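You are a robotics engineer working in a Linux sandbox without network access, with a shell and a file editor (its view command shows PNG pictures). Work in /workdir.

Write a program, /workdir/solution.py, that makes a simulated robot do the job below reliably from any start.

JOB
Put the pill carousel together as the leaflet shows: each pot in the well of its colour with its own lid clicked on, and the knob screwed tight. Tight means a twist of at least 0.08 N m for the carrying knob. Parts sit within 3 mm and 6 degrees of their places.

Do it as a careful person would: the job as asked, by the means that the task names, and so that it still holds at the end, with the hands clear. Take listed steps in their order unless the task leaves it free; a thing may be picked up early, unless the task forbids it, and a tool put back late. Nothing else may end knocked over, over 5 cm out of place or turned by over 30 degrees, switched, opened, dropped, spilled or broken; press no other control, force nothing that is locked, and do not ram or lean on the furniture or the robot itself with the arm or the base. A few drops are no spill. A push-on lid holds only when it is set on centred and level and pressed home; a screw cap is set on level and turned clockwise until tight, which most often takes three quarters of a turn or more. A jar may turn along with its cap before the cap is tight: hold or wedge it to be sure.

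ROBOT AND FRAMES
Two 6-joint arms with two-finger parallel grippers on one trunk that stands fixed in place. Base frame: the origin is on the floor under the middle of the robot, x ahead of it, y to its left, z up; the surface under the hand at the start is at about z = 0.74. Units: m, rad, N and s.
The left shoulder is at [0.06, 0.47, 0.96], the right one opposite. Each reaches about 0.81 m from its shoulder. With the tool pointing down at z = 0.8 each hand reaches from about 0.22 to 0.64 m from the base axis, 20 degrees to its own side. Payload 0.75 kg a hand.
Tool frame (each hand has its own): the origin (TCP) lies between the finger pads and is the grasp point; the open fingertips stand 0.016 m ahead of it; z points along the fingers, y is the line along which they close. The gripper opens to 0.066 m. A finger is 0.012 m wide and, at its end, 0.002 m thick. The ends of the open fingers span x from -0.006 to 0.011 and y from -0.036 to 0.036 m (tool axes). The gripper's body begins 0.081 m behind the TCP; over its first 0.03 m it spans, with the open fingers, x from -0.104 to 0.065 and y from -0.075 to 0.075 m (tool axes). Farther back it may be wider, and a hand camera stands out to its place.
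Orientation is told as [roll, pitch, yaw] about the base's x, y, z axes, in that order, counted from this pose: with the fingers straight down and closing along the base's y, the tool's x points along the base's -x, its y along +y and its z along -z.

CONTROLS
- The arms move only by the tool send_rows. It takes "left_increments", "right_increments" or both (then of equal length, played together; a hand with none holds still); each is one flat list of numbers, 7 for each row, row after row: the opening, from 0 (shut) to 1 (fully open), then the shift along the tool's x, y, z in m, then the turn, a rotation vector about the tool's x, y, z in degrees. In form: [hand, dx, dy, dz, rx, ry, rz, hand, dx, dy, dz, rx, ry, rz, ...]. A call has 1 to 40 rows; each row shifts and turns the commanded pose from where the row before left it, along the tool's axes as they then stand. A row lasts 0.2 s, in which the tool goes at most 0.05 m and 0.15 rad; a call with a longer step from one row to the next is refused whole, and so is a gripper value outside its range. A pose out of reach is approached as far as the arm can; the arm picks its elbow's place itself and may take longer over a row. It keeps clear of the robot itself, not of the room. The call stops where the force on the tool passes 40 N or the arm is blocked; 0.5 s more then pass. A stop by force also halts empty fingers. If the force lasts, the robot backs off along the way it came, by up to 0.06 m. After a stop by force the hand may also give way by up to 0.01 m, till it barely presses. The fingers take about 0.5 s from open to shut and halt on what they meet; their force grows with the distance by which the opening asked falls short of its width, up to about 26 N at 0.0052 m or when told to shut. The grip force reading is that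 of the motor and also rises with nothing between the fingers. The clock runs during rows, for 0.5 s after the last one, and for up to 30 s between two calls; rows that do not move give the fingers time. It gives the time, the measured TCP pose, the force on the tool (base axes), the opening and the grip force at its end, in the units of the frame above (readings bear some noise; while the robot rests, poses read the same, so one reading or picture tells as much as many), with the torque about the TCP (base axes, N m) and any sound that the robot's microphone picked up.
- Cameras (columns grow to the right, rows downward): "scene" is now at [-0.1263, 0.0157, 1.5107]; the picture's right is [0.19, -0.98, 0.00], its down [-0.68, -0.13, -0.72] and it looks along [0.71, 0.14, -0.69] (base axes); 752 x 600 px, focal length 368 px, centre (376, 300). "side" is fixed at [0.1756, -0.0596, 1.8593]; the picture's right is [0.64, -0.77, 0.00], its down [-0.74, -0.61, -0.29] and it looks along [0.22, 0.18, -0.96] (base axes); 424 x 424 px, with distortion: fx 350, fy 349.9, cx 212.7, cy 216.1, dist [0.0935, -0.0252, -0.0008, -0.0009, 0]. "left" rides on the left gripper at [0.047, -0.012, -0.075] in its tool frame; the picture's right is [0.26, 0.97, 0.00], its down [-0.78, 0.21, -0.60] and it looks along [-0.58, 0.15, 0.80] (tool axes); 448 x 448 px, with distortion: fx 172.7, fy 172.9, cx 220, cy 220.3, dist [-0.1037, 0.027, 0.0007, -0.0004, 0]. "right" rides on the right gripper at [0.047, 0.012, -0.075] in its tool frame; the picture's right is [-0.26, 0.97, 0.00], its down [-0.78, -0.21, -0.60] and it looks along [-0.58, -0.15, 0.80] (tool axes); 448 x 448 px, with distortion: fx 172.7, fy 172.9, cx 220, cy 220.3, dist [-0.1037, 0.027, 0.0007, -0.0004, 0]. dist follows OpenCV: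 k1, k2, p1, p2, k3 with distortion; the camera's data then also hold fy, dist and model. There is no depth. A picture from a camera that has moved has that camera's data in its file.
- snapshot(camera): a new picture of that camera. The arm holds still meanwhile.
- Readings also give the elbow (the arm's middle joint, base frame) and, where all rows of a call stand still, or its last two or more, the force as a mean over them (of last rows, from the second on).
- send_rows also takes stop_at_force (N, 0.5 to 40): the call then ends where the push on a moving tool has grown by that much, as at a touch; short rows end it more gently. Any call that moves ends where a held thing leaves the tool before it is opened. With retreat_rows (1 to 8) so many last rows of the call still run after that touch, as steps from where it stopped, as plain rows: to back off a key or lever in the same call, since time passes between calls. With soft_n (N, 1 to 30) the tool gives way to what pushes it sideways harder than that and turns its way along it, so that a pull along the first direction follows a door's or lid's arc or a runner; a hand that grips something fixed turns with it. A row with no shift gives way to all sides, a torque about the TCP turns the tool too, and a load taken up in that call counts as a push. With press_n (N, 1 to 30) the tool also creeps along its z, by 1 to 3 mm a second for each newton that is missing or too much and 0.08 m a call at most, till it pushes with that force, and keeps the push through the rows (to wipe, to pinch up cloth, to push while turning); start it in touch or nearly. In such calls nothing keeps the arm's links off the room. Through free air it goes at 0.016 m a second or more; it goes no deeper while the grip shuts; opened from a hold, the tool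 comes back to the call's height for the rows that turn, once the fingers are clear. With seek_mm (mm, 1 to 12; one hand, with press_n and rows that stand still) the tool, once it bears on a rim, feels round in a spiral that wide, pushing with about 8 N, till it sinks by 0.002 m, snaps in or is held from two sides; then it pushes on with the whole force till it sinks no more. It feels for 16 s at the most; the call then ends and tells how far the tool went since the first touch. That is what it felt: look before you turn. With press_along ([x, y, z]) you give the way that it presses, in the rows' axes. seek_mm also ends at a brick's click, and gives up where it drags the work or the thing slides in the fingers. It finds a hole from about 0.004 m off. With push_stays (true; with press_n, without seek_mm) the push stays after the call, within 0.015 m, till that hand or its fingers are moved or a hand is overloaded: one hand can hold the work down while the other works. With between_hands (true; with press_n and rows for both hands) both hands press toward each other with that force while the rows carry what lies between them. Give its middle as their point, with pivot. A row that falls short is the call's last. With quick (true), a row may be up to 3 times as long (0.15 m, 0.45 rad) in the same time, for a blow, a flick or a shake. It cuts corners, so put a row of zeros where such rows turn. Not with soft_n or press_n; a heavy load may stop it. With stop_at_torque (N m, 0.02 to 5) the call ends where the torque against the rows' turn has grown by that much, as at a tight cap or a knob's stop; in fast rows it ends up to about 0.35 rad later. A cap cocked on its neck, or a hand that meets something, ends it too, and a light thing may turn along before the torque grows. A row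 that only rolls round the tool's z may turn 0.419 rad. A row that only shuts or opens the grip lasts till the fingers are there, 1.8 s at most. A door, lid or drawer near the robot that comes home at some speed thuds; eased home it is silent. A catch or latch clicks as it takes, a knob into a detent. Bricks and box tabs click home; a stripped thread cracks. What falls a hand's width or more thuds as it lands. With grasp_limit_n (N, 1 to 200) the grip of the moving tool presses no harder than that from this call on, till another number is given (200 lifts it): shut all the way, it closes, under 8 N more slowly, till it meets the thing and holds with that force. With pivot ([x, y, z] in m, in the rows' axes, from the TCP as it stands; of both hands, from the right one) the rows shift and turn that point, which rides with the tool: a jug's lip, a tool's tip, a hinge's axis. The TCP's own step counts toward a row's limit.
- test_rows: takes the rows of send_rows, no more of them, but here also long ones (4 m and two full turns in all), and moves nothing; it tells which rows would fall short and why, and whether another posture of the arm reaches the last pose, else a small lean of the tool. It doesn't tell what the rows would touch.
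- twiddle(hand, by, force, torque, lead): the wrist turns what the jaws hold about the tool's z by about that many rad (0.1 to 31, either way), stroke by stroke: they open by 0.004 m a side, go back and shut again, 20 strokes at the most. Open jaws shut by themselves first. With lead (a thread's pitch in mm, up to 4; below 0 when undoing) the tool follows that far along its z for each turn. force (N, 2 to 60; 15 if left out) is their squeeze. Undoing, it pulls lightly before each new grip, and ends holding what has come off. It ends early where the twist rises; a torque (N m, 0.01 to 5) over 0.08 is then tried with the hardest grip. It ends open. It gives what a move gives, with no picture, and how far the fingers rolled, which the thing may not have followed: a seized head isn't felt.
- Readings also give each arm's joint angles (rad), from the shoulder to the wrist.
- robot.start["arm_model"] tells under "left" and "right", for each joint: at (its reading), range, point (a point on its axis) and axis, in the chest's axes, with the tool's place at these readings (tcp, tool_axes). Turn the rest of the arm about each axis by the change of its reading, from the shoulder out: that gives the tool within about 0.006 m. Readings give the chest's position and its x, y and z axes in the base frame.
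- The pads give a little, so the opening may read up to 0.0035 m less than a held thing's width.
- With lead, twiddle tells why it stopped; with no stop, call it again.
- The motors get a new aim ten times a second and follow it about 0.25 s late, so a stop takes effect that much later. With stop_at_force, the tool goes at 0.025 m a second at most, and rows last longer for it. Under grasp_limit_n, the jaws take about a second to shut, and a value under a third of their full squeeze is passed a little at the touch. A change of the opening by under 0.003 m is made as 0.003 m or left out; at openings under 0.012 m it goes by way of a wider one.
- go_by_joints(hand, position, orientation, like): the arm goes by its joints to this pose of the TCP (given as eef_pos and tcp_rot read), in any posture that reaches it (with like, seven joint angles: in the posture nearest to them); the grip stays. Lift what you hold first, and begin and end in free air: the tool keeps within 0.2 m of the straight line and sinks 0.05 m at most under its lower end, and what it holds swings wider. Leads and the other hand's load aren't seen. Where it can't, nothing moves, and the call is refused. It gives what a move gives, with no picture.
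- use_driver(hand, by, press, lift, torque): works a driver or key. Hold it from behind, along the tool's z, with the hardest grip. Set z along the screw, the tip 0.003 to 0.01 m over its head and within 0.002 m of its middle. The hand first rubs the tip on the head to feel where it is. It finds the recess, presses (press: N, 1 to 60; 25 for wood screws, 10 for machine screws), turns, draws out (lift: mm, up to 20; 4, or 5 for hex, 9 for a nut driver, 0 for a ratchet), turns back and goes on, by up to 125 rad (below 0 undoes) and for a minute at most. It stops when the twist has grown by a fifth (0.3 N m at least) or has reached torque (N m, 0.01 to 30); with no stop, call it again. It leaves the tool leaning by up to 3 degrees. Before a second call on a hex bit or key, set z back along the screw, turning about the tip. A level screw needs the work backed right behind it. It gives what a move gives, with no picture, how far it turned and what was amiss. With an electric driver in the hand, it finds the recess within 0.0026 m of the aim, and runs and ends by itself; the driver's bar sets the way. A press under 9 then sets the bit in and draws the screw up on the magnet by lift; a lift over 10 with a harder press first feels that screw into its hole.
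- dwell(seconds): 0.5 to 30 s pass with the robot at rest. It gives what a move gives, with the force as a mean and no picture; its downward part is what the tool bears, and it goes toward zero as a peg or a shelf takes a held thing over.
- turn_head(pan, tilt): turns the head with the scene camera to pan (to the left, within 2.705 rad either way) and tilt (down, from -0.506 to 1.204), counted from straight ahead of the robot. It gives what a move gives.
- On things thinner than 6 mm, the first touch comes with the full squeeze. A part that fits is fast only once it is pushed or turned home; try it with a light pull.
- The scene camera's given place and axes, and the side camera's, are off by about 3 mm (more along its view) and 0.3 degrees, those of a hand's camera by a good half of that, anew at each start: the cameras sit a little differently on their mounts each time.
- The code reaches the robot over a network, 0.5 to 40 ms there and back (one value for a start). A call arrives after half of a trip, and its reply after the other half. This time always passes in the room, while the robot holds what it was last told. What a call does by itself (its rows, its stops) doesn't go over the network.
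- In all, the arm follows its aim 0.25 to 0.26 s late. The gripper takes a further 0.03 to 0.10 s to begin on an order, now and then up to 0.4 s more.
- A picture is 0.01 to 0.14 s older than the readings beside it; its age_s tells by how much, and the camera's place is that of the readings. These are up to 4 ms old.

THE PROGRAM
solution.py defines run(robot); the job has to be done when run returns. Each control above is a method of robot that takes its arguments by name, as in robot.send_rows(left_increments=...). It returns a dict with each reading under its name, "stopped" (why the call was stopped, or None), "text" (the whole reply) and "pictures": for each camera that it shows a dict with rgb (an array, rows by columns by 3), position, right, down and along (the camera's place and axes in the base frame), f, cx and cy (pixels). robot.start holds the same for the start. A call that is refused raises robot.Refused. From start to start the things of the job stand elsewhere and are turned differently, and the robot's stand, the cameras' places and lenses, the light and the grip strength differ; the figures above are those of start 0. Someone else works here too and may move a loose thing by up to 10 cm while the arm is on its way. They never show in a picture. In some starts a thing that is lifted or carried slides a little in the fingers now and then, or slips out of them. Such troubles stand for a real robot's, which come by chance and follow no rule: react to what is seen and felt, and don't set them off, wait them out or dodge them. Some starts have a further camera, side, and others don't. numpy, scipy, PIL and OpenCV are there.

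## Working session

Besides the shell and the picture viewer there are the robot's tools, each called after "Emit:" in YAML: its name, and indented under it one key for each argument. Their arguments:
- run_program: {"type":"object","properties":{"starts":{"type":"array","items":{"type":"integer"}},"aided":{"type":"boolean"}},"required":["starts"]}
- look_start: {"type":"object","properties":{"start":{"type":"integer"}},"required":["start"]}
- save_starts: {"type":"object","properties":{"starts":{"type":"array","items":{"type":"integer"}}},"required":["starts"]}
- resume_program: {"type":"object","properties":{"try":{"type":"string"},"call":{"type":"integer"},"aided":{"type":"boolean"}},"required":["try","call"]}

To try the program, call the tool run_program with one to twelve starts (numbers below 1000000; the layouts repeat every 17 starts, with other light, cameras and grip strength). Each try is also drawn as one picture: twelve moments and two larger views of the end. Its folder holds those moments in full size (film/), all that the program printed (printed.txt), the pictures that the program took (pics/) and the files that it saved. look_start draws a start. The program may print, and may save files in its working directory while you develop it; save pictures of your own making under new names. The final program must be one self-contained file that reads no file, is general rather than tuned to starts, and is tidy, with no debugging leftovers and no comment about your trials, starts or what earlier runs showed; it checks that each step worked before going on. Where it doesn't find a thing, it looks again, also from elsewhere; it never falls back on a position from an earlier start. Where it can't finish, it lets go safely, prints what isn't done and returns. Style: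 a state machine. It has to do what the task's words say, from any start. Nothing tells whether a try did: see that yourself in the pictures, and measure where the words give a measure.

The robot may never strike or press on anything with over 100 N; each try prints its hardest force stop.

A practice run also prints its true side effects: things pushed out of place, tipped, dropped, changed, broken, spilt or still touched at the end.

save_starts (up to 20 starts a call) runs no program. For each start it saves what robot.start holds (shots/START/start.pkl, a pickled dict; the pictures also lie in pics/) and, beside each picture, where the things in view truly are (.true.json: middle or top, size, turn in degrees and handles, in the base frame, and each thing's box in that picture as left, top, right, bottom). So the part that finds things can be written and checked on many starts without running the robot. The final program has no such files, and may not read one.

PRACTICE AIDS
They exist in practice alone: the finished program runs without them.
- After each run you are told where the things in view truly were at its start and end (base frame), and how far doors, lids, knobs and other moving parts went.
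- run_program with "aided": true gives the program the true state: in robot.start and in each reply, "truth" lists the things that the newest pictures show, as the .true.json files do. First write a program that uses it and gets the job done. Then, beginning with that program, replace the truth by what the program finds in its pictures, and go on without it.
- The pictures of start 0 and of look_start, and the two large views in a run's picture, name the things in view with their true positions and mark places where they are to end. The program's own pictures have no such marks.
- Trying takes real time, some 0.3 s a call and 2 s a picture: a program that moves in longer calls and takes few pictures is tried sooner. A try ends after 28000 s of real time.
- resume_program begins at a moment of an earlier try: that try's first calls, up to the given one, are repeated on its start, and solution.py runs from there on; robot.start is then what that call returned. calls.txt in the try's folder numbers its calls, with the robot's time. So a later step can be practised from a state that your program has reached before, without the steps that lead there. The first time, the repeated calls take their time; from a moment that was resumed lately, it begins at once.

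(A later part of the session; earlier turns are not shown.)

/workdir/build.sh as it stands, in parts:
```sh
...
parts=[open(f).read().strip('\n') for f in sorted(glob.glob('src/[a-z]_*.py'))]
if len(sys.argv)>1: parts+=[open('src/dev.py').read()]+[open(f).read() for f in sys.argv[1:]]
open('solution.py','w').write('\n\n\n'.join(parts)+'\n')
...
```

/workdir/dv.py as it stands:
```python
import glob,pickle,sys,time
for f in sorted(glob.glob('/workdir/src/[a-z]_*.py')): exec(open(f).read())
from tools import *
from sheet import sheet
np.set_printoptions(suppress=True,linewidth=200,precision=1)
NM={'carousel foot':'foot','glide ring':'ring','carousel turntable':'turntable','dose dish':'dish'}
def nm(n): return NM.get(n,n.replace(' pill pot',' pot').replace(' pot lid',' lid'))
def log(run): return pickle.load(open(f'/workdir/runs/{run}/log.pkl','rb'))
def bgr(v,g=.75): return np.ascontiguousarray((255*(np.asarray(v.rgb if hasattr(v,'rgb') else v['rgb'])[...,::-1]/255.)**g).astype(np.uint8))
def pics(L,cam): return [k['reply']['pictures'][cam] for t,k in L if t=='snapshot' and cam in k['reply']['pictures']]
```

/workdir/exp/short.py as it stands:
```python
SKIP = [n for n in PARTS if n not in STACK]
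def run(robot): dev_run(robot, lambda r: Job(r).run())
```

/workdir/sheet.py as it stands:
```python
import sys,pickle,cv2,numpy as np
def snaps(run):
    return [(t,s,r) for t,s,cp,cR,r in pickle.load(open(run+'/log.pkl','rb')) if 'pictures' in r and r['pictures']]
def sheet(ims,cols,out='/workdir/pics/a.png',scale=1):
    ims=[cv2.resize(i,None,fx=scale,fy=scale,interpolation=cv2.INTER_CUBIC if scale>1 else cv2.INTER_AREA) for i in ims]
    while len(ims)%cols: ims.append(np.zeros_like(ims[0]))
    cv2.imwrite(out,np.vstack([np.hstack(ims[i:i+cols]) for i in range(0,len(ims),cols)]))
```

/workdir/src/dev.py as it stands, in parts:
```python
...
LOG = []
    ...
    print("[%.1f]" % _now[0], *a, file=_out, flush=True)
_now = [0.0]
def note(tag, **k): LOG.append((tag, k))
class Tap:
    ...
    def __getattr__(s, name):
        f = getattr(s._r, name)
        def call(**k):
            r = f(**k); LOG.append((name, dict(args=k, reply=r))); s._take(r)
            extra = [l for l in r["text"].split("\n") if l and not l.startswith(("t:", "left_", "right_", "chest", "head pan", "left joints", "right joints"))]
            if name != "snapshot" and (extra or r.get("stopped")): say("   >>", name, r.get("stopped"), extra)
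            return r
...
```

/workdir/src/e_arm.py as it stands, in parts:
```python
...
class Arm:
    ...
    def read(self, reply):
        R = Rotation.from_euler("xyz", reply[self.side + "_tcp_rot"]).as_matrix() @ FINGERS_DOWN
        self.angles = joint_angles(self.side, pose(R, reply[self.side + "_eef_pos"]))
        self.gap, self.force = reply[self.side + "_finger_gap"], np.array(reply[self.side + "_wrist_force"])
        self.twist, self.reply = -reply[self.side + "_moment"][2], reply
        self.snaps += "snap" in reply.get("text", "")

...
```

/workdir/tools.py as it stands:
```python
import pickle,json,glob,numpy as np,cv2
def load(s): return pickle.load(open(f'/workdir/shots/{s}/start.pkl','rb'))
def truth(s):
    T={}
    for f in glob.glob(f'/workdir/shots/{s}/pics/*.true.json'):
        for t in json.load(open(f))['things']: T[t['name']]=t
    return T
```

Emit:
run_program:
  starts: [0,1,2,3,4,5,6,7]
  aided: true

```text
start 0: the program ran to its end; ended at 438 s after 248 calls; force stops 0; side effects: none; picture: runs/012_start0/film.png
truly, at the start (base frame, m): carousel foot middle [0.572, 0.169, 0.806], turned -93.0 degrees; glide ring middle [0.313, 0.178, 0.744], turned -175.0 degrees; carousel turntable middle [0.529, 0.464, 0.754], turned 25.0 degrees; red pill pot middle [0.611, 0.034, 0.757], turned -143.0 degrees; orange pill pot middle [0.636, -0.197, 0.757], turned 158.0 degrees; yellow pill pot middle [0.548, -0.336, 0.757], turned 40.0 degrees; green pill pot middle [0.467, -0.173, 0.757], turned 159.0 degrees; blue pill pot middle [0.55, -0.103, 0.757], turned -104.0 degrees; purple pill pot middle [0.504, -0.267, 0.757], turned 89.0 degrees; pink pill pot middle [0.388, -0.155, 0.757], turned -149.0 degrees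; long column middle [0.419, 0.118, 0.76], turned -154.0 degrees; dose dish middle [0.301, 0.355, 0.747], turned 174.0 degrees; short column middle [0.362, 0.442, 0.746], turned -116.0 degrees; red pot lid middle [0.296, -0.177, 0.746], turned -99.0 degrees; orange pot lid middle [0.431, 0.206, 0.746], turned 116.0 degrees; yellow pot lid middle [0.471, -0.072, 0.746], turned -162.0 degrees
truly, at the end (base frame, m): carousel foot middle [0.437, 0.069, 0.806], turned -116.0 degrees; glide ring middle [0.437, 0.07, 0.76], turned -172.0 degrees; carousel turntable middle [0.438, 0.07, 0.778], turned -27.0 degrees; red pill pot middle [0.611, 0.034, 0.757], turned -143.0 degrees; orange pill pot middle [0.636, -0.197, 0.757], turned 158.0 degrees; yellow pill pot middle [0.548, -0.336, 0.757], turned 40.0 degrees; green pill pot middle [0.467, -0.173, 0.757], turned 159.0 degrees; blue pill pot middle [0.55, -0.103, 0.757], turned -104.0 degrees; purple pill pot middle [0.504, -0.267, 0.757], turned 89.0 degrees; pink pill pot middle [0.388, -0.155, 0.757], turned -149.0 degrees; long column middle [0.438, 0.069, 0.812], turned -161.0 degrees; dose dish middle [0.438, 0.07, 0.839], turned 145.0 degrees; red pot lid middle [0.296, -0.177, 0.746], turned -99.0 degrees; orange pot lid middle [0.431, 0.206, 0.746], turned 116.0 degrees; yellow pot lid middle [0.471, -0.072, 0.746], turned -162.0 degrees; green pot lid middle [0.459, 0.304, 0.746], turned 1.0 degrees
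The carousel is put together.

start 1: the program did not end by itself; ended at 5611 s after 1730 calls; force stops 0; side effects: none; picture: runs/012_start1/film.png
truly, at the start (base frame, m): carousel foot middle [0.531, 0.031, 0.806], turned 19.0 degrees; glide ring middle [0.319, 0.056, 0.744], turned 123.0 degrees; carousel turntable middle [0.518, 0.302, 0.754], turned 19.0 degrees; red pill pot middle [0.55, -0.172, 0.757], turned -87.0 degrees; orange pill pot middle [0.622, -0.188, 0.757], turned 5.0 degrees; yellow pill pot middle [0.333, -0.421, 0.757], turned 102.0 degrees; green pill pot middle [0.343, -0.06, 0.757], turned 58.0 degrees; blue pill pot middle [0.652, -0.332, 0.757], turned -30.0 degrees; purple pill pot middle [0.573, -0.373, 0.757], turned -67.0 degrees; pink pill pot middle [0.489, -0.239, 0.757], turned 47.0 degrees; long column middle [0.344, 0.145, 0.76], turned -91.0 degrees; dose dish middle [0.298, 0.228, 0.747], turned -86.0 degrees; short column middle [0.331, 0.411, 0.746], turned -78.0 degrees; red pot lid middle [0.309, -0.283, 0.746], turned -82.0 degrees; orange pot lid middle [0.411, -0.272, 0.746], turned -65.0 degrees; yellow pot lid middle [0.325, -0.161, 0.746], turned 67.0 degrees
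truly, at the end (base frame, m): carousel foot middle [0.473, 0.011, 0.806], turned 19.0 degrees; glide ring middle [0.473, 0.011, 0.76], turned 137.0 degrees; carousel turntable middle [0.473, 0.012, 0.778], turned -8.0 degrees; red pill pot middle [0.55, -0.172, 0.757], turned -87.0 degrees; orange pill pot middle [0.622, -0.188, 0.757], turned 5.0 degrees; yellow pill pot middle [0.333, -0.421, 0.757], turned 102.0 degrees; green pill pot middle [0.343, -0.06, 0.757], turned 58.0 degrees; blue pill pot middle [0.652, -0.332, 0.757], turned -30.0 degrees; purple pill pot middle [0.573, -0.373, 0.757], turned -67.0 degrees; pink pill pot middle [0.394, -0.132, 0.757], turned 49.0 degrees; long column middle [0.473, 0.012, 0.812], turned -89.0 degrees; dose dish middle [0.473, 0.012, 0.839], turned -53.0 degrees; short column middle [0.473, 0.012, 0.852], turned -152.0 degrees; red pot lid middle [0.309, -0.283, 0.746], turned -82.0 degrees; orange pot lid middle [0.301, 0.049, 0.746], turned -29.0 degrees; yellow pot lid middle [0.325, -0.161, 0.746], turned 67.0 degrees
Setback: the short column did not go in

start 2: the program ran to its end; ended at 411 s after 227 calls; force stops 0; side effects: none; picture: runs/012_start2/film.png
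truly, at the start (base frame, m): carousel foot middle [0.512, -0.037, 0.806], turned 180.0 degrees; glide ring middle [0.42, 0.099, 0.744], turned 5.0 degrees; carousel turntable middle [0.532, 0.261, 0.754], turned -91.0 degrees; red pill pot middle [0.491, -0.222, 0.757], turned -14.0 degrees; orange pill pot middle [0.664, -0.186, 0.757], turned 102.0 degrees; yellow pill pot middle [0.661, -0.397, 0.757], turned -132.0 degrees; green pill pot middle [0.455, -0.512, 0.757], turned -145.0 degrees; blue pill pot middle [0.611, -0.464, 0.757], turned 88.0 degrees; purple pill pot middle [0.357, -0.431, 0.757], turned 145.0 degrees; pink pill pot middle [0.56, -0.165, 0.757], turned 17.0 degrees; long column middle [0.548, 0.081, 0.76], turned 151.0 degrees; dose dish middle [0.343, 0.239, 0.747], turned -108.0 degrees; short column middle [0.467, 0.415, 0.746], turned 80.0 degrees; red pot lid middle [0.31, -0.251, 0.746], turned -67.0 degrees; orange pot lid middle [0.644, -0.285, 0.746], turned 27.0 degrees; yellow pot lid middle [0.381, -0.097, 0.746], turned 5.0 degrees
truly, at the end (base frame, m): carousel foot middle [0.416, 0.06, 0.806], turned -173.0 degrees; glide ring middle [0.416, 0.06, 0.76], turned -2.0 degrees; carousel turntable middle [0.416, 0.061, 0.778], turned -119.0 degrees; red pill pot middle [0.491, -0.222, 0.757], turned -14.0 degrees; orange pill pot middle [0.664, -0.186, 0.757], turned 102.0 degrees; yellow pill pot middle [0.661, -0.397, 0.757], turned -132.0 degrees; green pill pot middle [0.455, -0.512, 0.757], turned -145.0 degrees; blue pill pot middle [0.611, -0.464, 0.757], turned 88.0 degrees; purple pill pot middle [0.357, -0.431, 0.757], turned 145.0 degrees; pink pill pot middle [0.56, -0.165, 0.757], turned 17.0 degrees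; long column middle [0.416, 0.061, 0.812], turned 110.0 degrees; dose dish middle [0.416, 0.061, 0.839], turned -121.0 degrees; short column middle [0.416, 0.061, 0.852], turned 35.0 degrees; red pot lid middle [0.31, -0.251, 0.746], turned -67.0 degrees; orange pot lid middle [0.644, -0.285, 0.746], turned 27.0 degrees; yellow pot lid middle [0.381, -0.097, 0.746], turned 5.0 degrees
The carousel is put together.

start 3: the program ran to its end; ended at 480 s after 270 calls; force stops 1, the hardest at 40 N; side effects: none; picture: runs/012_start3/film.png
truly, at the start (base frame, m): carousel foot middle [0.491, -0.096, 0.806], turned -91.0 degrees; glide ring middle [0.36, 0.035, 0.744], turned 176.0 degrees; carousel turntable middle [0.543, 0.2, 0.754], turned 113.0 degrees; red pill pot middle [0.631, -0.09, 0.757], turned -173.0 degrees; orange pill pot middle [0.443, -0.361, 0.757], turned 173.0 degrees; yellow pill pot middle [0.402, -0.29, 0.757], turned -83.0 degrees; green pill pot middle [0.523, -0.403, 0.757], turned 100.0 degrees; blue pill pot middle [0.521, -0.22, 0.757], turned 17.0 degrees; purple pill pot middle [0.599, -0.228, 0.757], turned -98.0 degrees; pink pill pot middle [0.482, -0.541, 0.757], turned -94.0 degrees; long column middle [0.362, -0.093, 0.76], turned -67.0 degrees; dose dish middle [0.368, 0.123, 0.747], turned -90.0 degrees; short column middle [0.279, 0.34, 0.746], turned 12.0 degrees; red pot lid middle [0.371, -0.544, 0.746], turned -172.0 degrees; orange pot lid middle [0.404, -0.438, 0.746], turned -172.0 degrees; yellow pot lid middle [0.289, -0.188, 0.746], turned 104.0 degrees
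truly, at the end (base frame, m): carousel foot middle [0.39, 0.039, 0.806], turned -78.0 degrees; glide ring middle [0.39, 0.039, 0.76], turned 172.0 degrees; carousel turntable middle [0.391, 0.04, 0.778], turned 85.0 degrees; red pill pot middle [0.631, -0.09, 0.757], turned -173.0 degrees; orange pill pot middle [0.443, -0.361, 0.757], turned 173.0 degrees; yellow pill pot middle [0.402, -0.29, 0.757], turned -83.0 degrees; green pill pot middle [0.523, -0.403, 0.757], turned 100.0 degrees; blue pill pot middle [0.521, -0.22, 0.757], turned 17.0 degrees; purple pill pot middle [0.599, -0.228, 0.757], turned -98.0 degrees; pink pill pot middle [0.482, -0.541, 0.757], turned -94.0 degrees; long column middle [0.391, 0.039, 0.812], turned -63.0 degrees; dose dish middle [0.391, 0.039, 0.839], turned -99.0 degrees; short column middle [0.391, 0.039, 0.852], turned -15.0 degrees; red pot lid middle [0.371, -0.544, 0.746], turned -172.0 degrees; orange pot lid middle [0.404, -0.438, 0.746], turned -172.0 degrees; yellow pot lid middle [0.289, -0.188, 0.746], turned 104.0 degrees
Setback: the right arm: stopped in row 1 (right hand): the force on the tool passed its limit at 40 N (the readings are from after the stop); the commanded pose is now the measured one
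Setback: the knob did not go in
The carousel is put together.

start 4: the program ran to its end; ended at 449 s after 242 calls; force stops 0; side effects: none; picture: runs/012_start4/film.png
truly, at the start (base frame, m): carousel foot middle [0.436, 0.04, 0.806], turned -97.0 degrees; glide ring middle [0.575, -0.016, 0.744], turned -162.0 degrees; carousel turntable middle [0.494, 0.267, 0.754], turned -177.0 degrees; red pill pot middle [0.492, -0.22, 0.757], turned -5.0 degrees; orange pill pot middle [0.443, -0.13, 0.757], turned 34.0 degrees; yellow pill pot middle [0.651, -0.251, 0.757], turned -89.0 degrees; green pill pot middle [0.365, -0.524, 0.757], turned 67.0 degrees; blue pill pot middle [0.541, -0.344, 0.757], turned -102.0 degrees; purple pill pot middle [0.373, -0.228, 0.757], turned -93.0 degrees; pink pill pot middle [0.543, -0.101, 0.757], turned 86.0 degrees; long column middle [0.231, 0.078, 0.76], turned -40.0 degrees; dose dish middle [0.259, 0.195, 0.747], turned -21.0 degrees; short column middle [0.322, 0.303, 0.746], turned 108.0 degrees; red pot lid middle [0.268, -0.362, 0.746], turned 33.0 degrees; orange pot lid middle [0.363, -0.152, 0.746], turned 80.0 degrees; yellow pot lid middle [0.423, -0.317, 0.746], turned -166.0 degrees
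truly, at the end (base frame, m): carousel foot middle [0.435, 0.046, 0.806], turned 124.0 degrees; glide ring middle [0.435, 0.046, 0.76], turned 55.0 degrees; carousel turntable middle [0.436, 0.046, 0.778], turned 19.0 degrees; red pill pot middle [0.492, -0.22, 0.757], turned -5.0 degrees; orange pill pot middle [0.443, -0.13, 0.757], turned 34.0 degrees; yellow pill pot middle [0.651, -0.251, 0.757], turned -89.0 degrees; green pill pot middle [0.365, -0.524, 0.757], turned 67.0 degrees; blue pill pot middle [0.541, -0.344, 0.757], turned -102.0 degrees; purple pill pot middle [0.373, -0.228, 0.757], turned -93.0 degrees; pink pill pot middle [0.543, -0.101, 0.757], turned 86.0 degrees; long column middle [0.436, 0.046, 0.812], turned 99.0 degrees; dose dish middle [0.435, 0.046, 0.839], turned -173.0 degrees; short column middle [0.435, 0.046, 0.852], turned -35.0 degrees; red pot lid middle [0.268, -0.362, 0.746], turned 33.0 degrees; orange pot lid middle [0.363, -0.152, 0.746], turned 80.0 degrees; yellow pot lid middle [0.423, -0.317, 0.746], turned -166.0 degrees
Setback: the ring is not where it was
Setback: the dish did not go in
Setback: the foot is not where it was
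The carousel is put together.

start 5: the program ran to its end; ended at 393 s after 230 calls; force stops 0; side effects: none; picture: runs/012_start5/film.png
truly, at the start (base frame, m): carousel foot middle [0.483, 0.183, 0.806], turned -97.0 degrees; glide ring middle [0.35, 0.296, 0.744], turned -87.0 degrees; carousel turntable middle [0.556, 0.421, 0.754], turned -64.0 degrees; red pill pot middle [0.699, -0.105, 0.757], turned 23.0 degrees; orange pill pot middle [0.523, 0.034, 0.757], turned -94.0 degrees; yellow pill pot middle [0.598, -0.163, 0.757], turned -60.0 degrees; green pill pot middle [0.495, -0.236, 0.757], turned -13.0 degrees; blue pill pot middle [0.681, -0.245, 0.757], turned -64.0 degrees; purple pill pot middle [0.523, -0.044, 0.757], turned 94.0 degrees; pink pill pot middle [0.645, 0.184, 0.757], turned 75.0 degrees; long column middle [0.352, 0.072, 0.76], turned -94.0 degrees; dose dish middle [0.352, 0.376, 0.747], turned -5.0 degrees; short column middle [0.284, 0.369, 0.746], turned -9.0 degrees; red pot lid middle [0.34, -0.152, 0.746], turned -94.0 degrees; orange pot lid middle [0.589, -0.064, 0.746], turned 9.0 degrees; yellow pot lid middle [0.453, -0.152, 0.746], turned -33.0 degrees
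truly, at the end (base frame, m): carousel foot middle [0.415, 0.124, 0.806], turned -111.0 degrees; glide ring middle [0.415, 0.124, 0.76], turned -86.0 degrees; carousel turntable middle [0.415, 0.124, 0.778], turned -105.0 degrees; red pill pot middle [0.699, -0.105, 0.757], turned 23.0 degrees; orange pill pot middle [0.523, 0.034, 0.757], turned -94.0 degrees; yellow pill pot middle [0.598, -0.163, 0.757], turned -60.0 degrees; green pill pot middle [0.495, -0.236, 0.757], turned -13.0 degrees; blue pill pot middle [0.681, -0.245, 0.757], turned -64.0 degrees; purple pill pot middle [0.523, -0.044, 0.757], turned 94.0 degrees; pink pill pot middle [0.645, 0.184, 0.757], turned 75.0 degrees; long column middle [0.415, 0.124, 0.812], turned -83.0 degrees; dose dish middle [0.415, 0.123, 0.839], turned -33.0 degrees; short column middle [0.416, 0.124, 0.852], turned -31.0 degrees; red pot lid middle [0.34, -0.152, 0.746], turned -94.0 degrees; orange pot lid middle [0.589, -0.064, 0.746], turned 9.0 degrees; yellow pot lid middle [0.453, -0.152, 0.746], turned -33.0 degrees
The carousel is put together.

start 6: the program ran to its end; ended at 425 s after 245 calls; force stops 0; side effects: none; picture: runs/012_start6/film.png
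truly, at the start (base frame, m): carousel foot middle [0.507, 0.134, 0.806], turned 89.0 degrees; glide ring middle [0.345, 0.146, 0.744], turned -81.0 degrees; carousel turntable middle [0.505, 0.364, 0.754], turned 11.0 degrees; red pill pot middle [0.563, -0.014, 0.757], turned 155.0 degrees; orange pill pot middle [0.635, -0.132, 0.757], turned 170.0 degrees; yellow pill pot middle [0.533, -0.252, 0.757], turned 51.0 degrees; green pill pot middle [0.617, -0.27, 0.757], turned 40.0 degrees; blue pill pot middle [0.455, -0.427, 0.757], turned -105.0 degrees; purple pill pot middle [0.311, -0.185, 0.757], turned 123.0 degrees; pink pill pot middle [0.563, -0.177, 0.757], turned -16.0 degrees; long column middle [0.328, 0.058, 0.76], turned -18.0 degrees; dose dish middle [0.305, 0.253, 0.747], turned -126.0 degrees; short column middle [0.299, 0.375, 0.746], turned 100.0 degrees; red pot lid middle [0.621, -0.411, 0.746], turned -21.0 degrees; orange pot lid middle [0.328, -0.294, 0.746], turned -177.0 degrees; yellow pot lid middle [0.397, -0.002, 0.746], turned -116.0 degrees
truly, at the end (base frame, m): carousel foot middle [0.462, 0.118, 0.806], turned 87.0 degrees; glide ring middle [0.462, 0.119, 0.76], turned -83.0 degrees; carousel turntable middle [0.463, 0.119, 0.778], turned -15.0 degrees; red pill pot middle [0.563, -0.014, 0.757], turned 155.0 degrees; orange pill pot middle [0.635, -0.132, 0.757], turned 170.0 degrees; yellow pill pot middle [0.533, -0.252, 0.757], turned 51.0 degrees; green pill pot middle [0.617, -0.27, 0.757], turned 40.0 degrees; blue pill pot middle [0.455, -0.427, 0.757], turned -105.0 degrees; purple pill pot middle [0.311, -0.185, 0.757], turned 123.0 degrees; pink pill pot middle [0.563, -0.177, 0.757], turned -16.0 degrees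; long column middle [0.463, 0.119, 0.812], turned -3.0 degrees; dose dish middle [0.462, 0.119, 0.839], turned -123.0 degrees; short column middle [0.463, 0.119, 0.852], turned 81.0 degrees; red pot lid middle [0.621, -0.411, 0.746], turned -21.0 degrees; orange pot lid middle [0.328, -0.294, 0.746], turned -177.0 degrees; yellow pot lid middle [0.397, -0.002, 0.746], turned -116.0 degrees
Setback: the knob did not go in
The carousel is put together.

start 7: the program ran to its end; ended at 362 s after 205 calls; force stops 0; side effects: none; picture: runs/012_start7/film.png
truly, at the start (base frame, m): carousel foot middle [0.44, 0.035, 0.806], turned -179.0 degrees; glide ring middle [0.471, 0.204, 0.744], turned -146.0 degrees; carousel turntable middle [0.433, 0.373, 0.754], turned -1.0 degrees; red pill pot middle [0.597, -0.011, 0.757], turned -84.0 degrees; orange pill pot middle [0.471, -0.104, 0.757], turned -57.0 degrees; yellow pill pot middle [0.393, -0.492, 0.757], turned 3.0 degrees; green pill pot middle [0.398, -0.231, 0.757], turned 101.0 degrees; blue pill pot middle [0.42, -0.397, 0.757], turned -175.0 degrees; purple pill pot middle [0.415, -0.328, 0.757], turned -92.0 degrees; pink pill pot middle [0.569, -0.085, 0.757], turned -54.0 degrees; long column middle [0.302, -0.071, 0.76], turned 148.0 degrees; dose dish middle [0.576, 0.163, 0.747], turned 62.0 degrees; short column middle [0.295, 0.345, 0.746], turned -162.0 degrees; red pot lid middle [0.262, -0.297, 0.746], turned 180.0 degrees; orange pot lid middle [0.386, -0.114, 0.746], turned -100.0 degrees; yellow pot lid middle [0.26, 0.162, 0.746], turned 12.0 degrees
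truly, at the end (base frame, m): carousel foot middle [0.423, 0.032, 0.806], turned 178.0 degrees; glide ring middle [0.423, 0.031, 0.76], turned -158.0 degrees; carousel turntable middle [0.423, 0.031, 0.778], turned -40.0 degrees; red pill pot middle [0.597, -0.011, 0.757], turned -84.0 degrees; orange pill pot middle [0.471, -0.104, 0.757], turned -57.0 degrees; yellow pill pot middle [0.393, -0.492, 0.757], turned 3.0 degrees; green pill pot middle [0.398, -0.231, 0.757], turned 101.0 degrees; blue pill pot middle [0.42, -0.397, 0.757], turned -175.0 degrees; purple pill pot middle [0.415, -0.328, 0.757], turned -92.0 degrees; pink pill pot middle [0.569, -0.085, 0.757], turned -54.0 degrees; long column middle [0.423, 0.032, 0.812], turned 163.0 degrees; dose dish middle [0.423, 0.032, 0.839], turned 46.0 degrees; short column middle [0.423, 0.032, 0.852], turned -164.0 degrees; red pot lid middle [0.262, -0.297, 0.746], turned 180.0 degrees; orange pot lid middle [0.386, -0.114, 0.746], turned -100.0 degrees; yellow pot lid middle [0.26, 0.162, 0.746], turned 12.0 degrees
The carousel is put together.
```

```bash
cd /workdir
grep -A22 "=== screw" runs/012_start0/dev.txt | cut -c1-170; echo; grep -A16 "=== screw" runs/012_start1/dev.txt | cut -c1-170; tail -n 3 runs/012_start1/dev.txt | cut -c1-200
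```

```text
[298.1] === screw knob
[299.8] roll 0.50 lag 0.0097 -0.04 [  0.82  -0.25 125.84]
[301.5] roll 1.01 lag 0.0061 -0.04 [  0.65  -0.38 125.73]
[303.2] roll 1.51 lag 0.0079 -0.06 [  0.47  -0.41 125.73]
[304.9] roll 2.01 lag 0.0051 -0.04 [  0.3   -0.43 125.63]
[306.7] roll 2.51 lag 0.0075 -0.03 [  0.08  -0.24 125.53]
[312.9] regrip 0.0331
[314.6] roll -2.01 lag 0.0135 -0.06 [  0.96   4.78 114.34]
[316.3] roll -1.51 lag 0.0143 -0.04 [  1.97   4.21 114.14]
[318.0] roll -1.01 lag 0.0168 -0.01 [  2.26   3.15 114.04]
[319.8] roll -0.51 lag 0.0167 -0.02 [  0.69   1.39 113.93]
[321.5] roll -0.00 lag 0.0108 -0.08 [ -1.81  -0.13 113.53]
[323.2] roll 0.50 lag 0.0103 -0.05 [ -4.44  -0.36 113.22]
[324.9] roll 1.00 lag 0.0107 -0.02 [ -5.99  -0.9  113.23]
[326.8] roll 1.49 lag 0.0165 -0.08 [ -7.53  -0.39 113.14]
[328.6] roll 1.99 lag 0.0155 -0.04 [ -8.49   1.89 112.64]
[330.3] roll 2.49 lag 0.0177 -0.07 [ -8.42   1.85 112.44]
[336.3] regrip 0.0324
[338.0] roll -2.00 lag 0.0124 -0.05 [ -5.96   0.25 114.27]
[339.7] roll -1.50 lag 0.0134 -0.01 [ -5.6    0.21 114.06]
[341.4] roll -1.00 lag 0.0184 -0.03 [ -5.37   0.18 113.94]
[343.2] roll -0.50 lag 0.0201 -0.06 [ -5.27   0.26 113.83]
[344.9] roll -0.00 lag 0.0180 -0.05 [ -4.88  -0.55 113.53]

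[5579.6] STATE 1729 pink pot
[5579.6] === pick pink pot
[5579.6] stance right lean 0.1 cost 0.1
```

```bash
cd /workdir && python3 - <<'E'
s=open('src/dev.py').read()
s=s.replace('''        def call(**k):
''','''        def call(**k):
            if _now[0] > CAP or len(LOG) > 2500 or time.time() - _t0 > 4200: raise RuntimeError("dev cap")
''').replace("_now = [0.0]","_now = [0.0]; CAP = 1300; _t0 = time.time()")
open('src/dev.py','w').write(s)
E
grep -n "=== \|!!" runs/012_start1/dev.txt | sed -n 28,60p | cut -c1-110 | awk '{printf "%s; ", $0} END {print ""}' | sed 's/[0-9]*:\[/[/g'; for s in 0 1 2 3 4 5 6 7; do echo "-- $s"; grep "hover\|down\|sought\|!!" runs/012_start$s/dev.txt | sed 's/^\[[0-9.]*\] //; s/T\[.*//' | cut -c1-50 | sed 's/\] \[.*/]/; s/  */ /g' | head -30| awk '{printf "%s%s", ($1=="hover"?"\n":" "), $0} END {print ""}'; done; ls runs/012_start1 | head -3; du -sh runs
```

```text
[203.2] === check dish; [203.2] === plan dish; [203.2] === pick short column; [215.8] === fit short column; [244.8] !! Setback the short column did not go in; [244.8] === recover short column; [244.8] === fit short column; [249.0] === lower short column; [250.4] === release short column; [253.2] === check short column; [253.2] === plan short column; [253.2] === pick orange lid; [298.2] === park_part orange lid; [307.1] === plan orange lid; [307.1] === pick pink pot; [348.6] === park_part pink pot; [355.8] === plan pink pot; [355.8] === pick pink pot; [392.0] === park_part pink pot; [397.9] === plan pink pot; [397.9] === pick pink pot; [433.8] === park_part pink pot; [439.6] === plan pink pot; [439.6] === pick pink pot; [477.4] === park_part pink pot; [483.2] === plan pink pot; [483.2] === pick pink pot; [519.1] === park_part pink pot; [524.9] === plan pink pot; [524.9] === pick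 pink pot; [560.9] === park_part pink pot; [566.7] === plan pink pot; [566.7] === pick pink pot; 
-- 0

hover [-0.27 0.43 3.5 ] down [ 2.17 1.26 -8.45]
hover [0.97 1.21 2.16] down [-0.38 0.43 -9.52]
hover [ 0.03 -0.13 3.49] down [ 0.21 -0.19 -9.81]
hover [-1.05 0.04 2.08] down [-0.09 0.23 -9.52]
hover [-0.29 0.57 3.13] down [ -0.19 1.33 -11.68]
hover [ 0.09 -0.23 2.34] down [ 0.61 0.75 -5.06]
-- 1

hover [-0.81 -0.48 1.25] down [ 1.95 -0.26 -1.31] sought [ 2.81 1.59 -65.28] 
hover [-0.41 1.22 2.09] down [ -1.08 0.38 -10.32]
hover [ 1.25 -1.09 4.12] down [ -0.05 0.49 -11.78]
hover [ 0.14 -0.36 2.75] down [ 1.15 0.7 -7.62]
hover [ 0.15 -0.39 5.77] down [ 3.05 -1.85 -0.8 ] sought [-1.77 -2.63 -0.53]  !! Setback the short column did not go in
hover [-0.54 -0.28 2.59] down [ 1.3 0.68 -8.6 ] !! SLID
-- 2

hover [1.04 0.13 4.82] down [ 2.07 1.25 -7.3 ]
hover [ 0.14 -0.32 2.52] down [ -0.55 0.75 -10.65]
hover [-0.41 -0.79 2.86] down [ -0.43 0.36 -10.97]
hover [-0.22 1.16 0.99] down [-0.1 0.46 -9.24]
hover [-0.08 -0.93 3.5 ] down [ 0.28 1.22 -8.7 ]
hover [-0.57 0.7 2.6 ] down [ 0.38 1.03 -4.67]
-- 3
 !! SLID !! Setback the right arm: stopped in row 1 (right 
hover [1.74 0.18 3.85] down [ 3.46 -0.38 -7.3 ]
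hover [-0.54 -1.28 2.3 ] down [ -0.94 -0.4 -10.69]
hover [-0.13 0.72 3.34] down [ -0.09 0.4 -11.13]
hover [ 0.19 -0.27 3.57] down [ 0.55 -0.7 -9.49]
hover [-0.81 -0.5 3.65] down [ -0.16 -0.39 -11.01]
hover [-0.27 0.63 2.72] down [ 2.17 0.71 -0.04] sought [-0.88 -0.94 -3.88]  !! Setback the knob did not go in
hover [-0.29 0.4 1.92] down [-0.59 -0.49 -4.46]
-- 4
 !! Setback the ring is not where it was
hover [-0.26 -0.51 2.23] down [ 0.84 -0.83 -3.01] sought [ 6.46 2.2 -13.52] 
hover [-0.12 0.64 2.59] down [ 0.02 1.04 -10.18]
hover [0.39 0.91 2.1 ] down [4.33 0.5 1.75] sought [ 0.17 -0.48 -9.75] 
hover [-1.2 -0.16 6.64] down [ 2.35 -1.95 -0.58] sought [-3.44 -7.56 -0.46]  !! Setback the dish did not go in
hover [-0.45 -0.1 4.58] down [ -0.35 0.53 -10.98]
hover [ 0.05 -0.81 3.89] down [ 0.29 0.45 -8.8 ]
hover [1.18 0.1 2.57] down [ 0.38 0.96 -4.74] !! Setback the foot is not where it was
-- 5

hover [-0.03 0.32 2.32] down [ 0.98 0.38 -9.88]
hover [0.24 0.35 2.87] down [ -0.66 0.33 -10.43]
hover [0.41 0.27 4.6 ] down [-0.29 0.39 -9.7 ]
hover [0.41 0.06 3.47] down [ -0.31 0.34 -10.64]
hover [-0.24 0.76 3.97] down [ -0.54 -0.73 -11.23]
hover [-0.28 -0.03 2.71] down [ 0.19 0.77 -4.79]
-- 6
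 !! SLID
hover [-0.05 -1.04 3.46] down [ 3.7 -1.3 0.62] sought [ 4.04 3.29 -10.91] 
hover [-0.58 -0.12 2.34] down [ 0.32 1.3 -9.18]
hover [-0.87 0.66 1.69] down [ 0.48 1.34 -8.87]
hover [0.01 1.05 3.15] down [ 0.68 1.78 -7.78]
hover [0.37 0.13 2.53] down [ 1.08 0.23 -1.31] sought [ -0.34 1.54 -26.05] 
hover [-0.46 -0.34 2.3 ] down [ 2.09 -0.4 -0.47] sought [-0.1 9.19 -0.3 ]  !! Setback the knob did not go in
hover [1.01 0.7 4.76] down [ 2.68 0.14 -0.59] sought [ 1.97 2.2 -4.58] 
-- 7

hover [-0.51 -0.32 2.64] down [ 2.76 1.17 -5.72]
hover [-0.83 -0.06 2.2 ] down [-0.46 0.39 -9.8 ]
hover [-0.51 -0.28 2.66] down [ 0.9 0.16 -8.93]
hover [-0.58 0.21 2.68] down [ 0.92 1.26 -10.04]
hover [ 0.06 -0.15 2.55] down [ 0.18 -0.09 -10.25]
hover [-0.58 -0.33 0.06] down [ 2.22 -0.09 -0.82] sought [-0.1 0.95 -4.96] 
calls.txt
dev.txt
film
951M	runs
```

```bash
cd /workdir && grep -n "locate foot\|=== drag\|=== pick ring\|=== fit ring\|fitted ring" runs/012_start1/dev.txt | head -9 | cut -c1-170; for s in 0 2 3 4 5 6 7; do echo "-- $s"; sed -n '/=== screw/,$p' runs/012_start$s/dev.txt | grep "roll\|regrip\|STOP\|more" | grep -v ">>" | sed 's/^\[[0-9.]*\] //; s/\[/ /g; s/\]/ /g' | awk '$1=="roll"{n++; if(n%3==0) printf "%s:%s/%s ", $2,$5,$8} $1=="regrip"{printf "| %s| ", $2} $1=="STOP"{printf "\nSTOP "} $1=="more"{printf "\n %s", $0} END{print ""}' | sed 's/  */ /g' | cut -c1-900; done
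```

```text
5:[55.5] === drag_foot None
6:[73.5] locate foot q 0.99 [ 0.61 -0.95 -1.65 -3.29  3.78  0.  ] z 0.7383
8:[86.7] locate foot q 1.00 [-1.53  1.2  -1.86 -1.4   2.    0.  ] z 0.7381
11:[86.7] === pick ring
16:[97.5] === fit ring
18:[101.5] locate foot q 1.00 [  9.8  -68.97   0.67   0.84  -0.41   0.  ] z 0.7388
27:[125.0] locate foot q 1.00 [ 0.34 -0.3  -0.26 -1.56  2.11 -0.  ] z 0.7385
28:[125.0] fitted ring T[0.473, 0.011, 0.76]/0/137.0 T[0.473, 0.011, 0.806]/0/20.0
44:[152.7] locate foot q 0.89 [-0.52  0.94  1.46  0.12  0.79  9.54] z 0.7400
-- 0
1.51:-0.06/125.73 | 0.0331| -2.01:-0.06/114.34 -0.51:-0.02/113.93 1.00:-0.02/113.23 2.49:-0.07/112.44 | 0.0324| -1.00:-0.03/113.94 0.50:-0.0/113.22 2.00:-0.04/112.63 | 0.0334| -1.50:-0.03/112.24 -0.00:-0.03/111.52 1.50:-0.02/110.74 | 0.0326| -2.00:-0.03/112.47 -0.50:-0.06/111.23 1.00:-0.04/110.51 2.49:-0.03/109.95 | 0.0334| -1.00:-0.07/110.14 0.50:-0.0/109.5 1.99:-0.02/108.74 | 0.0341| 
-- 2
1.43:-0.05/125.95 | 0.0347| -2.00:-0.02/116.84 -0.50:-0.05/116.77 1.00:-0.01/116.43 2.50:-0.1/116.01 | 0.0339| -1.01:-0.01/115.25 0.49:-0.02/115.02 1.99:-0.02/114.93 | 0.0336| -1.50:-0.01/112.42 -0.01:-0.01/111.92 1.50:-0.03/110.9 | 0.0339| -2.01:-0.02/112.42 -0.51:-0.03/111.52 0.99:-0.04/110.81 2.49:-0.05/110.21 | 0.0333| -1.01:-0.02/109.93 0.49:0.03/109.91 2.00:-0.0/108.83 | 0.0322| 
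-- 3
1.44:-0.09/126.31 | 0.0342| -2.01:-0.03/120.5 -0.51:-0.04/120.41 0.99:-0.03/120.22 2.49:-0.06/119.5 | 0.0351| -1.01:-0.05/118.38 0.49:-0.05/117.76 1.99:-0.02/117.49 | 0.0342| -1.51:-0.04/115.35 -0.01:-0.03/115.31 1.50:-0.03/114.98 | 0.0348| -2.00:-0.04/115.24 -0.50:-0.02/114.76 0.99:-0.08/114.71 2.50:-0.09/114.56 | 0.0342| -1.01:-0.01/114.17 0.49:-0.05/114.07 1.99:-0.07/113.83 | 0.0345| 
-- 4
1.54:-0.02/126.76 | 0.0343| -2.01:0.01/126.36 -0.51:-0.03/126.57 0.99:-0.05/125.97 2.49:-0.06/125.97 | 0.0343| -1.01:-0.0/127.05 0.49:-0.02/126.96 1.99:-0.04/125.66 | 0.0339| -1.50:-0.06/128.97 -0.01:-0.04/128.07 1.49:-0.05/128.34 | 0.0339| -2.01:-0.06/129.96 -0.50:-0.06/129.96 1.00:-0.04/129.45 2.50:-0.04/129.05 | 0.0339| -1.00:-0.02/130.55 0.49:-0.03/130.96 1.99:-0.03/130.13 | 0.0343| 
-- 5
1.47:-0.05/125.91 | 0.0341| -2.00:-0.01/117.04 -0.51:-0.06/116.54 1.00:0.04/116.14 2.49:-0.08/115.94 | 0.0335| -1.01:-0.04/114.95 0.49:-0.03/114.25 1.99:-0.01/113.85 | 0.0327| -1.50:-0.03/113.85 -0.00:-0.08/113.55 1.49:-0.05/113.46 | 0.0348| -2.00:-0.05/113.77 -0.50:-0.08/112.97 0.99:-0.02/112.48 2.49:-0.02/111.87 | 0.0339| -1.01:-0.03/112.89 0.49:-0.02/112.88 1.99:-0.07/112.76 | 0.0348| 
-- 6
1.50:-0.03/126.18 | 0.0348| -2.01:-0.0/126.56 -0.51:-0.03/126.37 0.99:-0.02/126.16 2.49:-0.07/125.81 | 0.0342| -1.00:-0.01/126.32 0.50:-0.02/126.04 1.99:-0.02/125.76 | 0.0348| -1.51:-0.0/126.34 -0.01:-0.03/126.15 1.49:-0.08/125.69 | 0.034| -2.00:-0.01/127.08 -0.51:-0.0/126.75 0.99:-0.09/126.53 2.49:-0.01/126.48 | 0.0344| -1.00:0.02/126.29 0.50:-0.04/125.82 1.99:-0.01/125.66 | 0.034| 
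-- 7
1.46:-0.01/125.76 | 0.0338| -2.00:-0.04/126.26 -0.50:-0.0/126.07 1.00:-0.07/125.71 2.49:-0.0/125.5 | 0.0347| -1.01:-0.05/123.93 0.49:-0.04/123.68 1.99:-0.06/123.74 | 0.0338| -1.51:-0.04/125.64 -0.00:-0.02/124.94 1.49:-0.02/124.66 | 0.0337| -2.01:-0.03/129.79 -0.50:-0.03/129.58 1.00:-0.09/129.18 2.50:-0.0/128.77 | 0.0311| -1.01:-0.07/126.94 0.49:-0.05/127.1 1.99:-0.09/126.46 | 0.0| 
```

```bash
cd /workdir && for s in 4 6; do sed -n '/=== screw/,$p' runs/012_start$s/dev.txt | grep "roll\|regrip" | sed 's/^\[[0-9.]*\] //' | awk '$1=="roll"{printf "%d ", $4*1000} $1=="regrip"{printf "| "} END{print ""}'; done; cat > m15.py <<'E'
exec(open('/workdir/dv.py').read())
ims=[]
for s in (0,2,3,4,5,6,7):
    L=log(f'012_start{s}');P=[k['reply']['pictures'] for t,k in L if t=='snapshot']
    P=[list(p.values())[0] for p in P if 'scene' not in p]
    ims.append(cv2.resize(bgr(P[-1],.7)[20:260,100:340],(400,400),interpolation=cv2.INTER_CUBIC))
    if s==4:
        for t,k in L:
            if 'args' in k and k['reply'].get('truth') and k['reply'].get('t',0)>290:
                tr=k['reply']['truth'];tr=tr['things'] if isinstance(tr,dict) else tr
                print(t,k['reply']['t'],[(x['centre'],x['yaw']) for x in tr if 'foot' in x['name']])
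    print(s,[l for t,k in L if 'args' in k for l in k['reply']['text'].split('\n') if 'heard' in l][:6])
ims.append(ims[0]*0)
cv2.imwrite('pics/a.png',np.vstack([np.hstack(ims[:4]),np.hstack(ims[4:])]))
E
python3 m15.py | awk 'NR%6==1 || !/send_rows/' | cut -c1-150 | tail -32
```

```text
7 8 8 11 14 | 12 8 6 11 13 10 17 11 15 17 | 13 12 17 21 21 17 20 14 15 17 | 18 15 20 23 21 21 20 23 27 26 | 28 28 26 27 28 30 25 30 29 27 | 34 32 31 29 35 34 31 34 36 35 | 
4 9 11 9 11 | 13 16 8 12 12 13 10 15 17 13 | 17 14 13 13 17 15 17 17 19 17 | 23 24 20 22 20 23 25 22 22 26 | 23 28 28 30 31 27 29 31 30 29 | 32 35 31 31 35 31 33 34 32 34 | 
0 []
2 []
3 []
send_rows 297.3 [([0.435, 0.04, 0.806], -97.0)]
send_rows 306.8 [([0.435, 0.041, 0.806], -97.0)]
send_rows 316.8 [([0.435, 0.045, 0.806], -114.0)]
send_rows 328.2 [([0.437, 0.043, 0.806], -145.0)]
send_rows 338.6 [([0.432, 0.044, 0.806], -151.0)]
send_rows 349.7 [([0.437, 0.045, 0.806], -162.0)]
send_rows 360.1 [([0.433, 0.043, 0.806], 166.0)]
send_rows 370.9 [([0.438, 0.047, 0.807], 157.0)]
send_rows 381.3 [([0.437, 0.044, 0.807], 155.0)]
send_rows 392.1 [([0.431, 0.043, 0.806], 144.0)]
send_rows 402.7 [([0.437, 0.044, 0.806], 138.0)]
send_rows 413.7 [([0.431, 0.043, 0.806], 142.0)]
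send_rows 424.1 [([0.446, 0.045, 0.807], 127.0)]
send_rows 435.8 [([0.436, 0.045, 0.806], 124.0)]
send_rows 448.2 [([0.435, 0.046, 0.806], 124.0)]
turn_head 449.4 [([0.435, 0.046, 0.806], 124.0)]
4 []
5 []
6 []
7 []
```

View /workdir/pics/a.png

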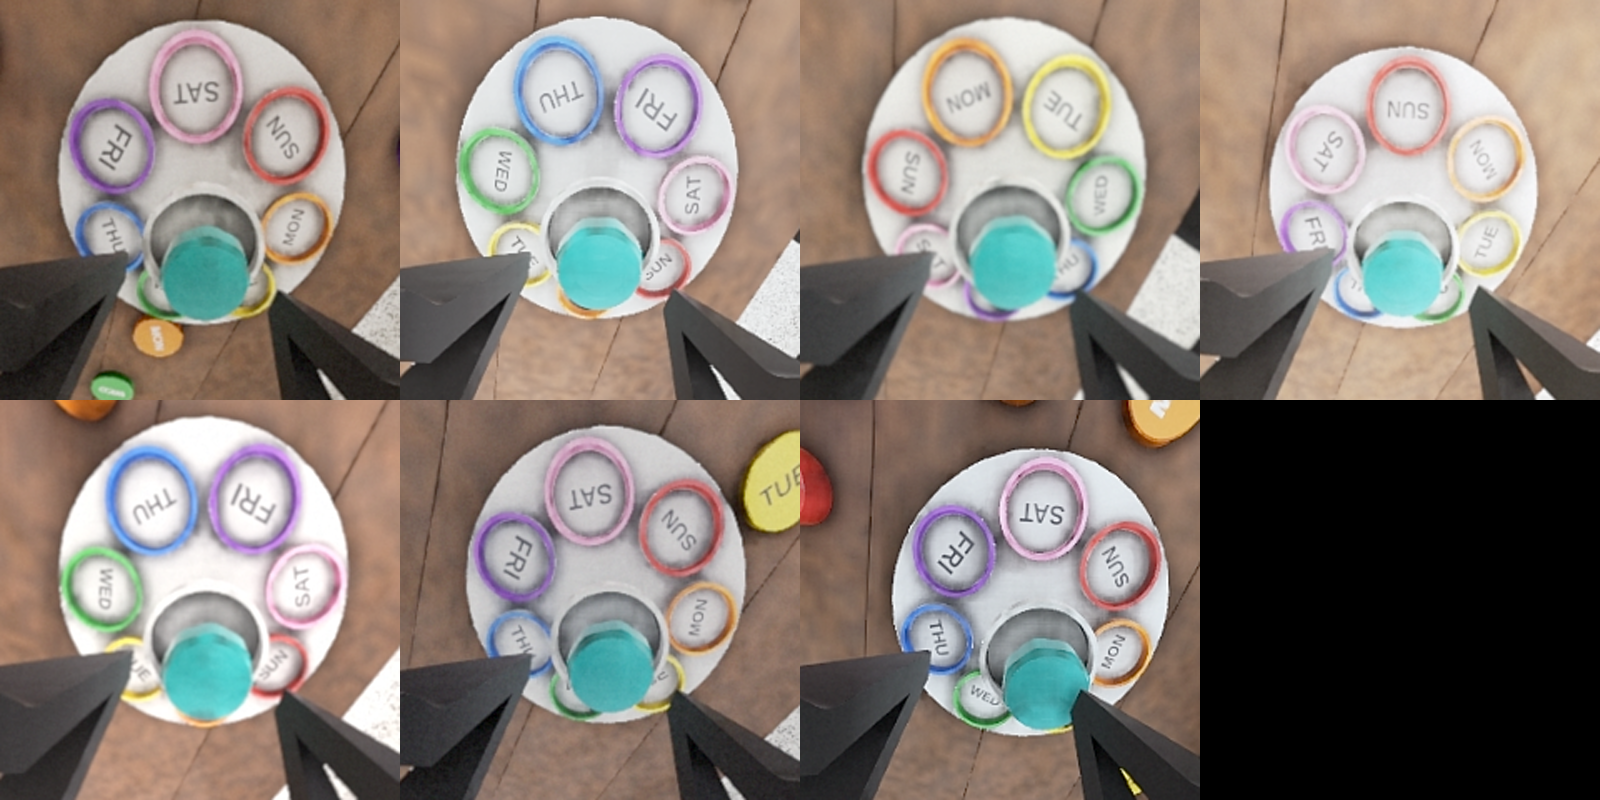

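```bash
cd /workdir && cat > m16.py <<'E'
exec(open('/workdir/dv.py').read())
np.set_printoptions(precision=4)
L=log('012_start0');C=[(t,k) for t,k in L if 'args' in k and t!='snapshot']
for t,k in C:
    r=k['reply']
    if 295<r['t']<340 and not (315<r['t']<329):
        rows=np.reshape(k['args'].get('left_increments',[0]*7),(-1,7))
        print(r['t'],len(rows),rows[0,0].round(2),rows[:,1:].sum(0).round(3),r['left_eef_pos'],r['left_joint angles'],r['left_wrist_force'],r['left_finger_gap'])
E
python3 m16.py
```

```text
295.3 17 0.0 [-0.118  0.088 -0.113 -0.606  1.737 -2.712] [0.4412, 0.0656, 0.9033] [0.824, 0.808, 0.0, 0.834, -0.023, 1.506, -0.01] [-12.8, 13.0, -2.1] 0.0338
296.5 3 0.0 [ 0.002  0.     0.017 -0.242  0.449  0.205] [0.4415, 0.0662, 0.8898] [0.824, 0.817, 0.0, 0.86, -0.026, 1.477, -0.016] [2.6, -2.2, 4.2] 0.0338
298.1 5 0.0 [-0.    -0.     0.013 -0.023 -0.05   0.016] [0.4425, 0.0665, 0.8824] [0.822, 0.824, 0.0, 0.874, -0.028, 1.456, -0.017] [2.2, -2.0, 13.2] 0.0338
299.8 6 0.0 [ 0.     0.     0.     0.     0.    28.648] [0.4426, 0.0666, 0.8823] [0.822, 0.819, 0.0, 0.885, -0.028, 1.443, -0.504] [-3.3, 3.8, 6.9] 0.0338
301.5 6 0.0 [ 0.     0.     0.    -0.     0.    28.648] [0.4429, 0.0666, 0.8822] [0.822, 0.819, 0.0, 0.885, -0.03, 1.443, -1.011] [-1.3, 0.8, 8.2] 0.0338
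303.2 6 0.0 [ 0.     0.     0.     0.    -0.    28.648] [0.4432, 0.0665, 0.8822] [0.822, 0.819, 0.0, 0.885, -0.03, 1.44, -1.506] [-1.5, 1.1, 8.4] 0.0338
304.9 6 0.0 [ 0.     0.     0.     0.    -0.    28.648] [0.4434, 0.0662, 0.8821] [0.822, 0.819, 0.0, 0.887, -0.03, 1.438, -2.009] [4.0, -3.0, 10.7] 0.0338
306.7 6 0.0 [ 0.     0.     0.     0.    -0.    28.648] [0.4433, 0.066, 0.882] [0.822, 0.813, 0.0, 0.894, -0.03, 1.429, -2.508] [3.0, -3.0, 8.7] 0.0338
308.4 3 0.71 [0. 0. 0. 0. 0. 0.] [0.4432, 0.0661, 0.8819] [0.822, 0.813, 0.0, 0.895, -0.03, 1.429, -2.508] [5.3, -5.9, 2.0] 0.0468
311.6 13 0.71 [   0.       0.       0.       0.       0.    -286.849] [0.4411, 0.0685, 0.8709] [0.822, 0.829, 0.0, 0.902, -0.03, 1.431, 2.485] [-8.5, 8.6, -1.3] 0.0468
312.9 3 0.0 [0. 0. 0. 0. 0. 0.] [0.4428, 0.0696, 0.8709] [0.819, 0.831, 0.0, 0.901, -0.03, 1.429, 2.492] [-9.6, 10.5, 0.3] 0.0331
314.6 6 0.0 [ 0.     0.     0.    -0.    -0.    28.648] [0.4434, 0.0696, 0.8708] [0.819, 0.833, 0.0, 0.899, -0.03, 1.429, 2.005] [-10.9, 11.6, -0.1] 0.0331
330.3 6 0.0 [ 0.     0.     0.    -0.    -0.    28.648] [0.4353, 0.0677, 0.8689] [0.831, 0.831, 0.0, 0.909, -0.031, 1.438, -2.489] [-8.7, 7.7, -1.1] 0.0329
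331.8 3 0.71 [0. 0. 0. 0. 0. 0.] [0.4372, 0.0685, 0.869] [0.827, 0.831, 0.0, 0.908, -0.031, 1.435, -2.492] [-6.1, 6.8, -0.4] 0.0468
334.9 13 0.71 [   0.       0.       0.       0.       0.    -286.015] [0.4411, 0.0678, 0.8718] [0.822, 0.831, 0.0, 0.897, -0.028, 1.435, 2.482] [-3.3, 4.2, -0.3] 0.0468
336.3 3 0.0 [0. 0. 0. 0. 0. 0.] [0.4369, 0.0651, 0.871] [0.831, 0.831, 0.0, 0.899, -0.024, 1.436, 2.489] [-11.8, 11.1, -0.1] 0.0324
338.0 6 0.0 [ 0.     0.     0.    -0.     0.    28.648] [0.4366, 0.0651, 0.8707] [0.831, 0.833, 0.0, 0.899, -0.024, 1.436, 1.995] [-0.6, -2.4, 2.6] 0.0324
339.7 6 0.0 [ 0.     0.     0.    -0.    -0.    28.648] [0.4365, 0.0652, 0.8705] [0.831, 0.833, 0.0, 0.899, -0.024, 1.436, 1.497] [-0.4, -2.4, 2.4] 0.0324
```

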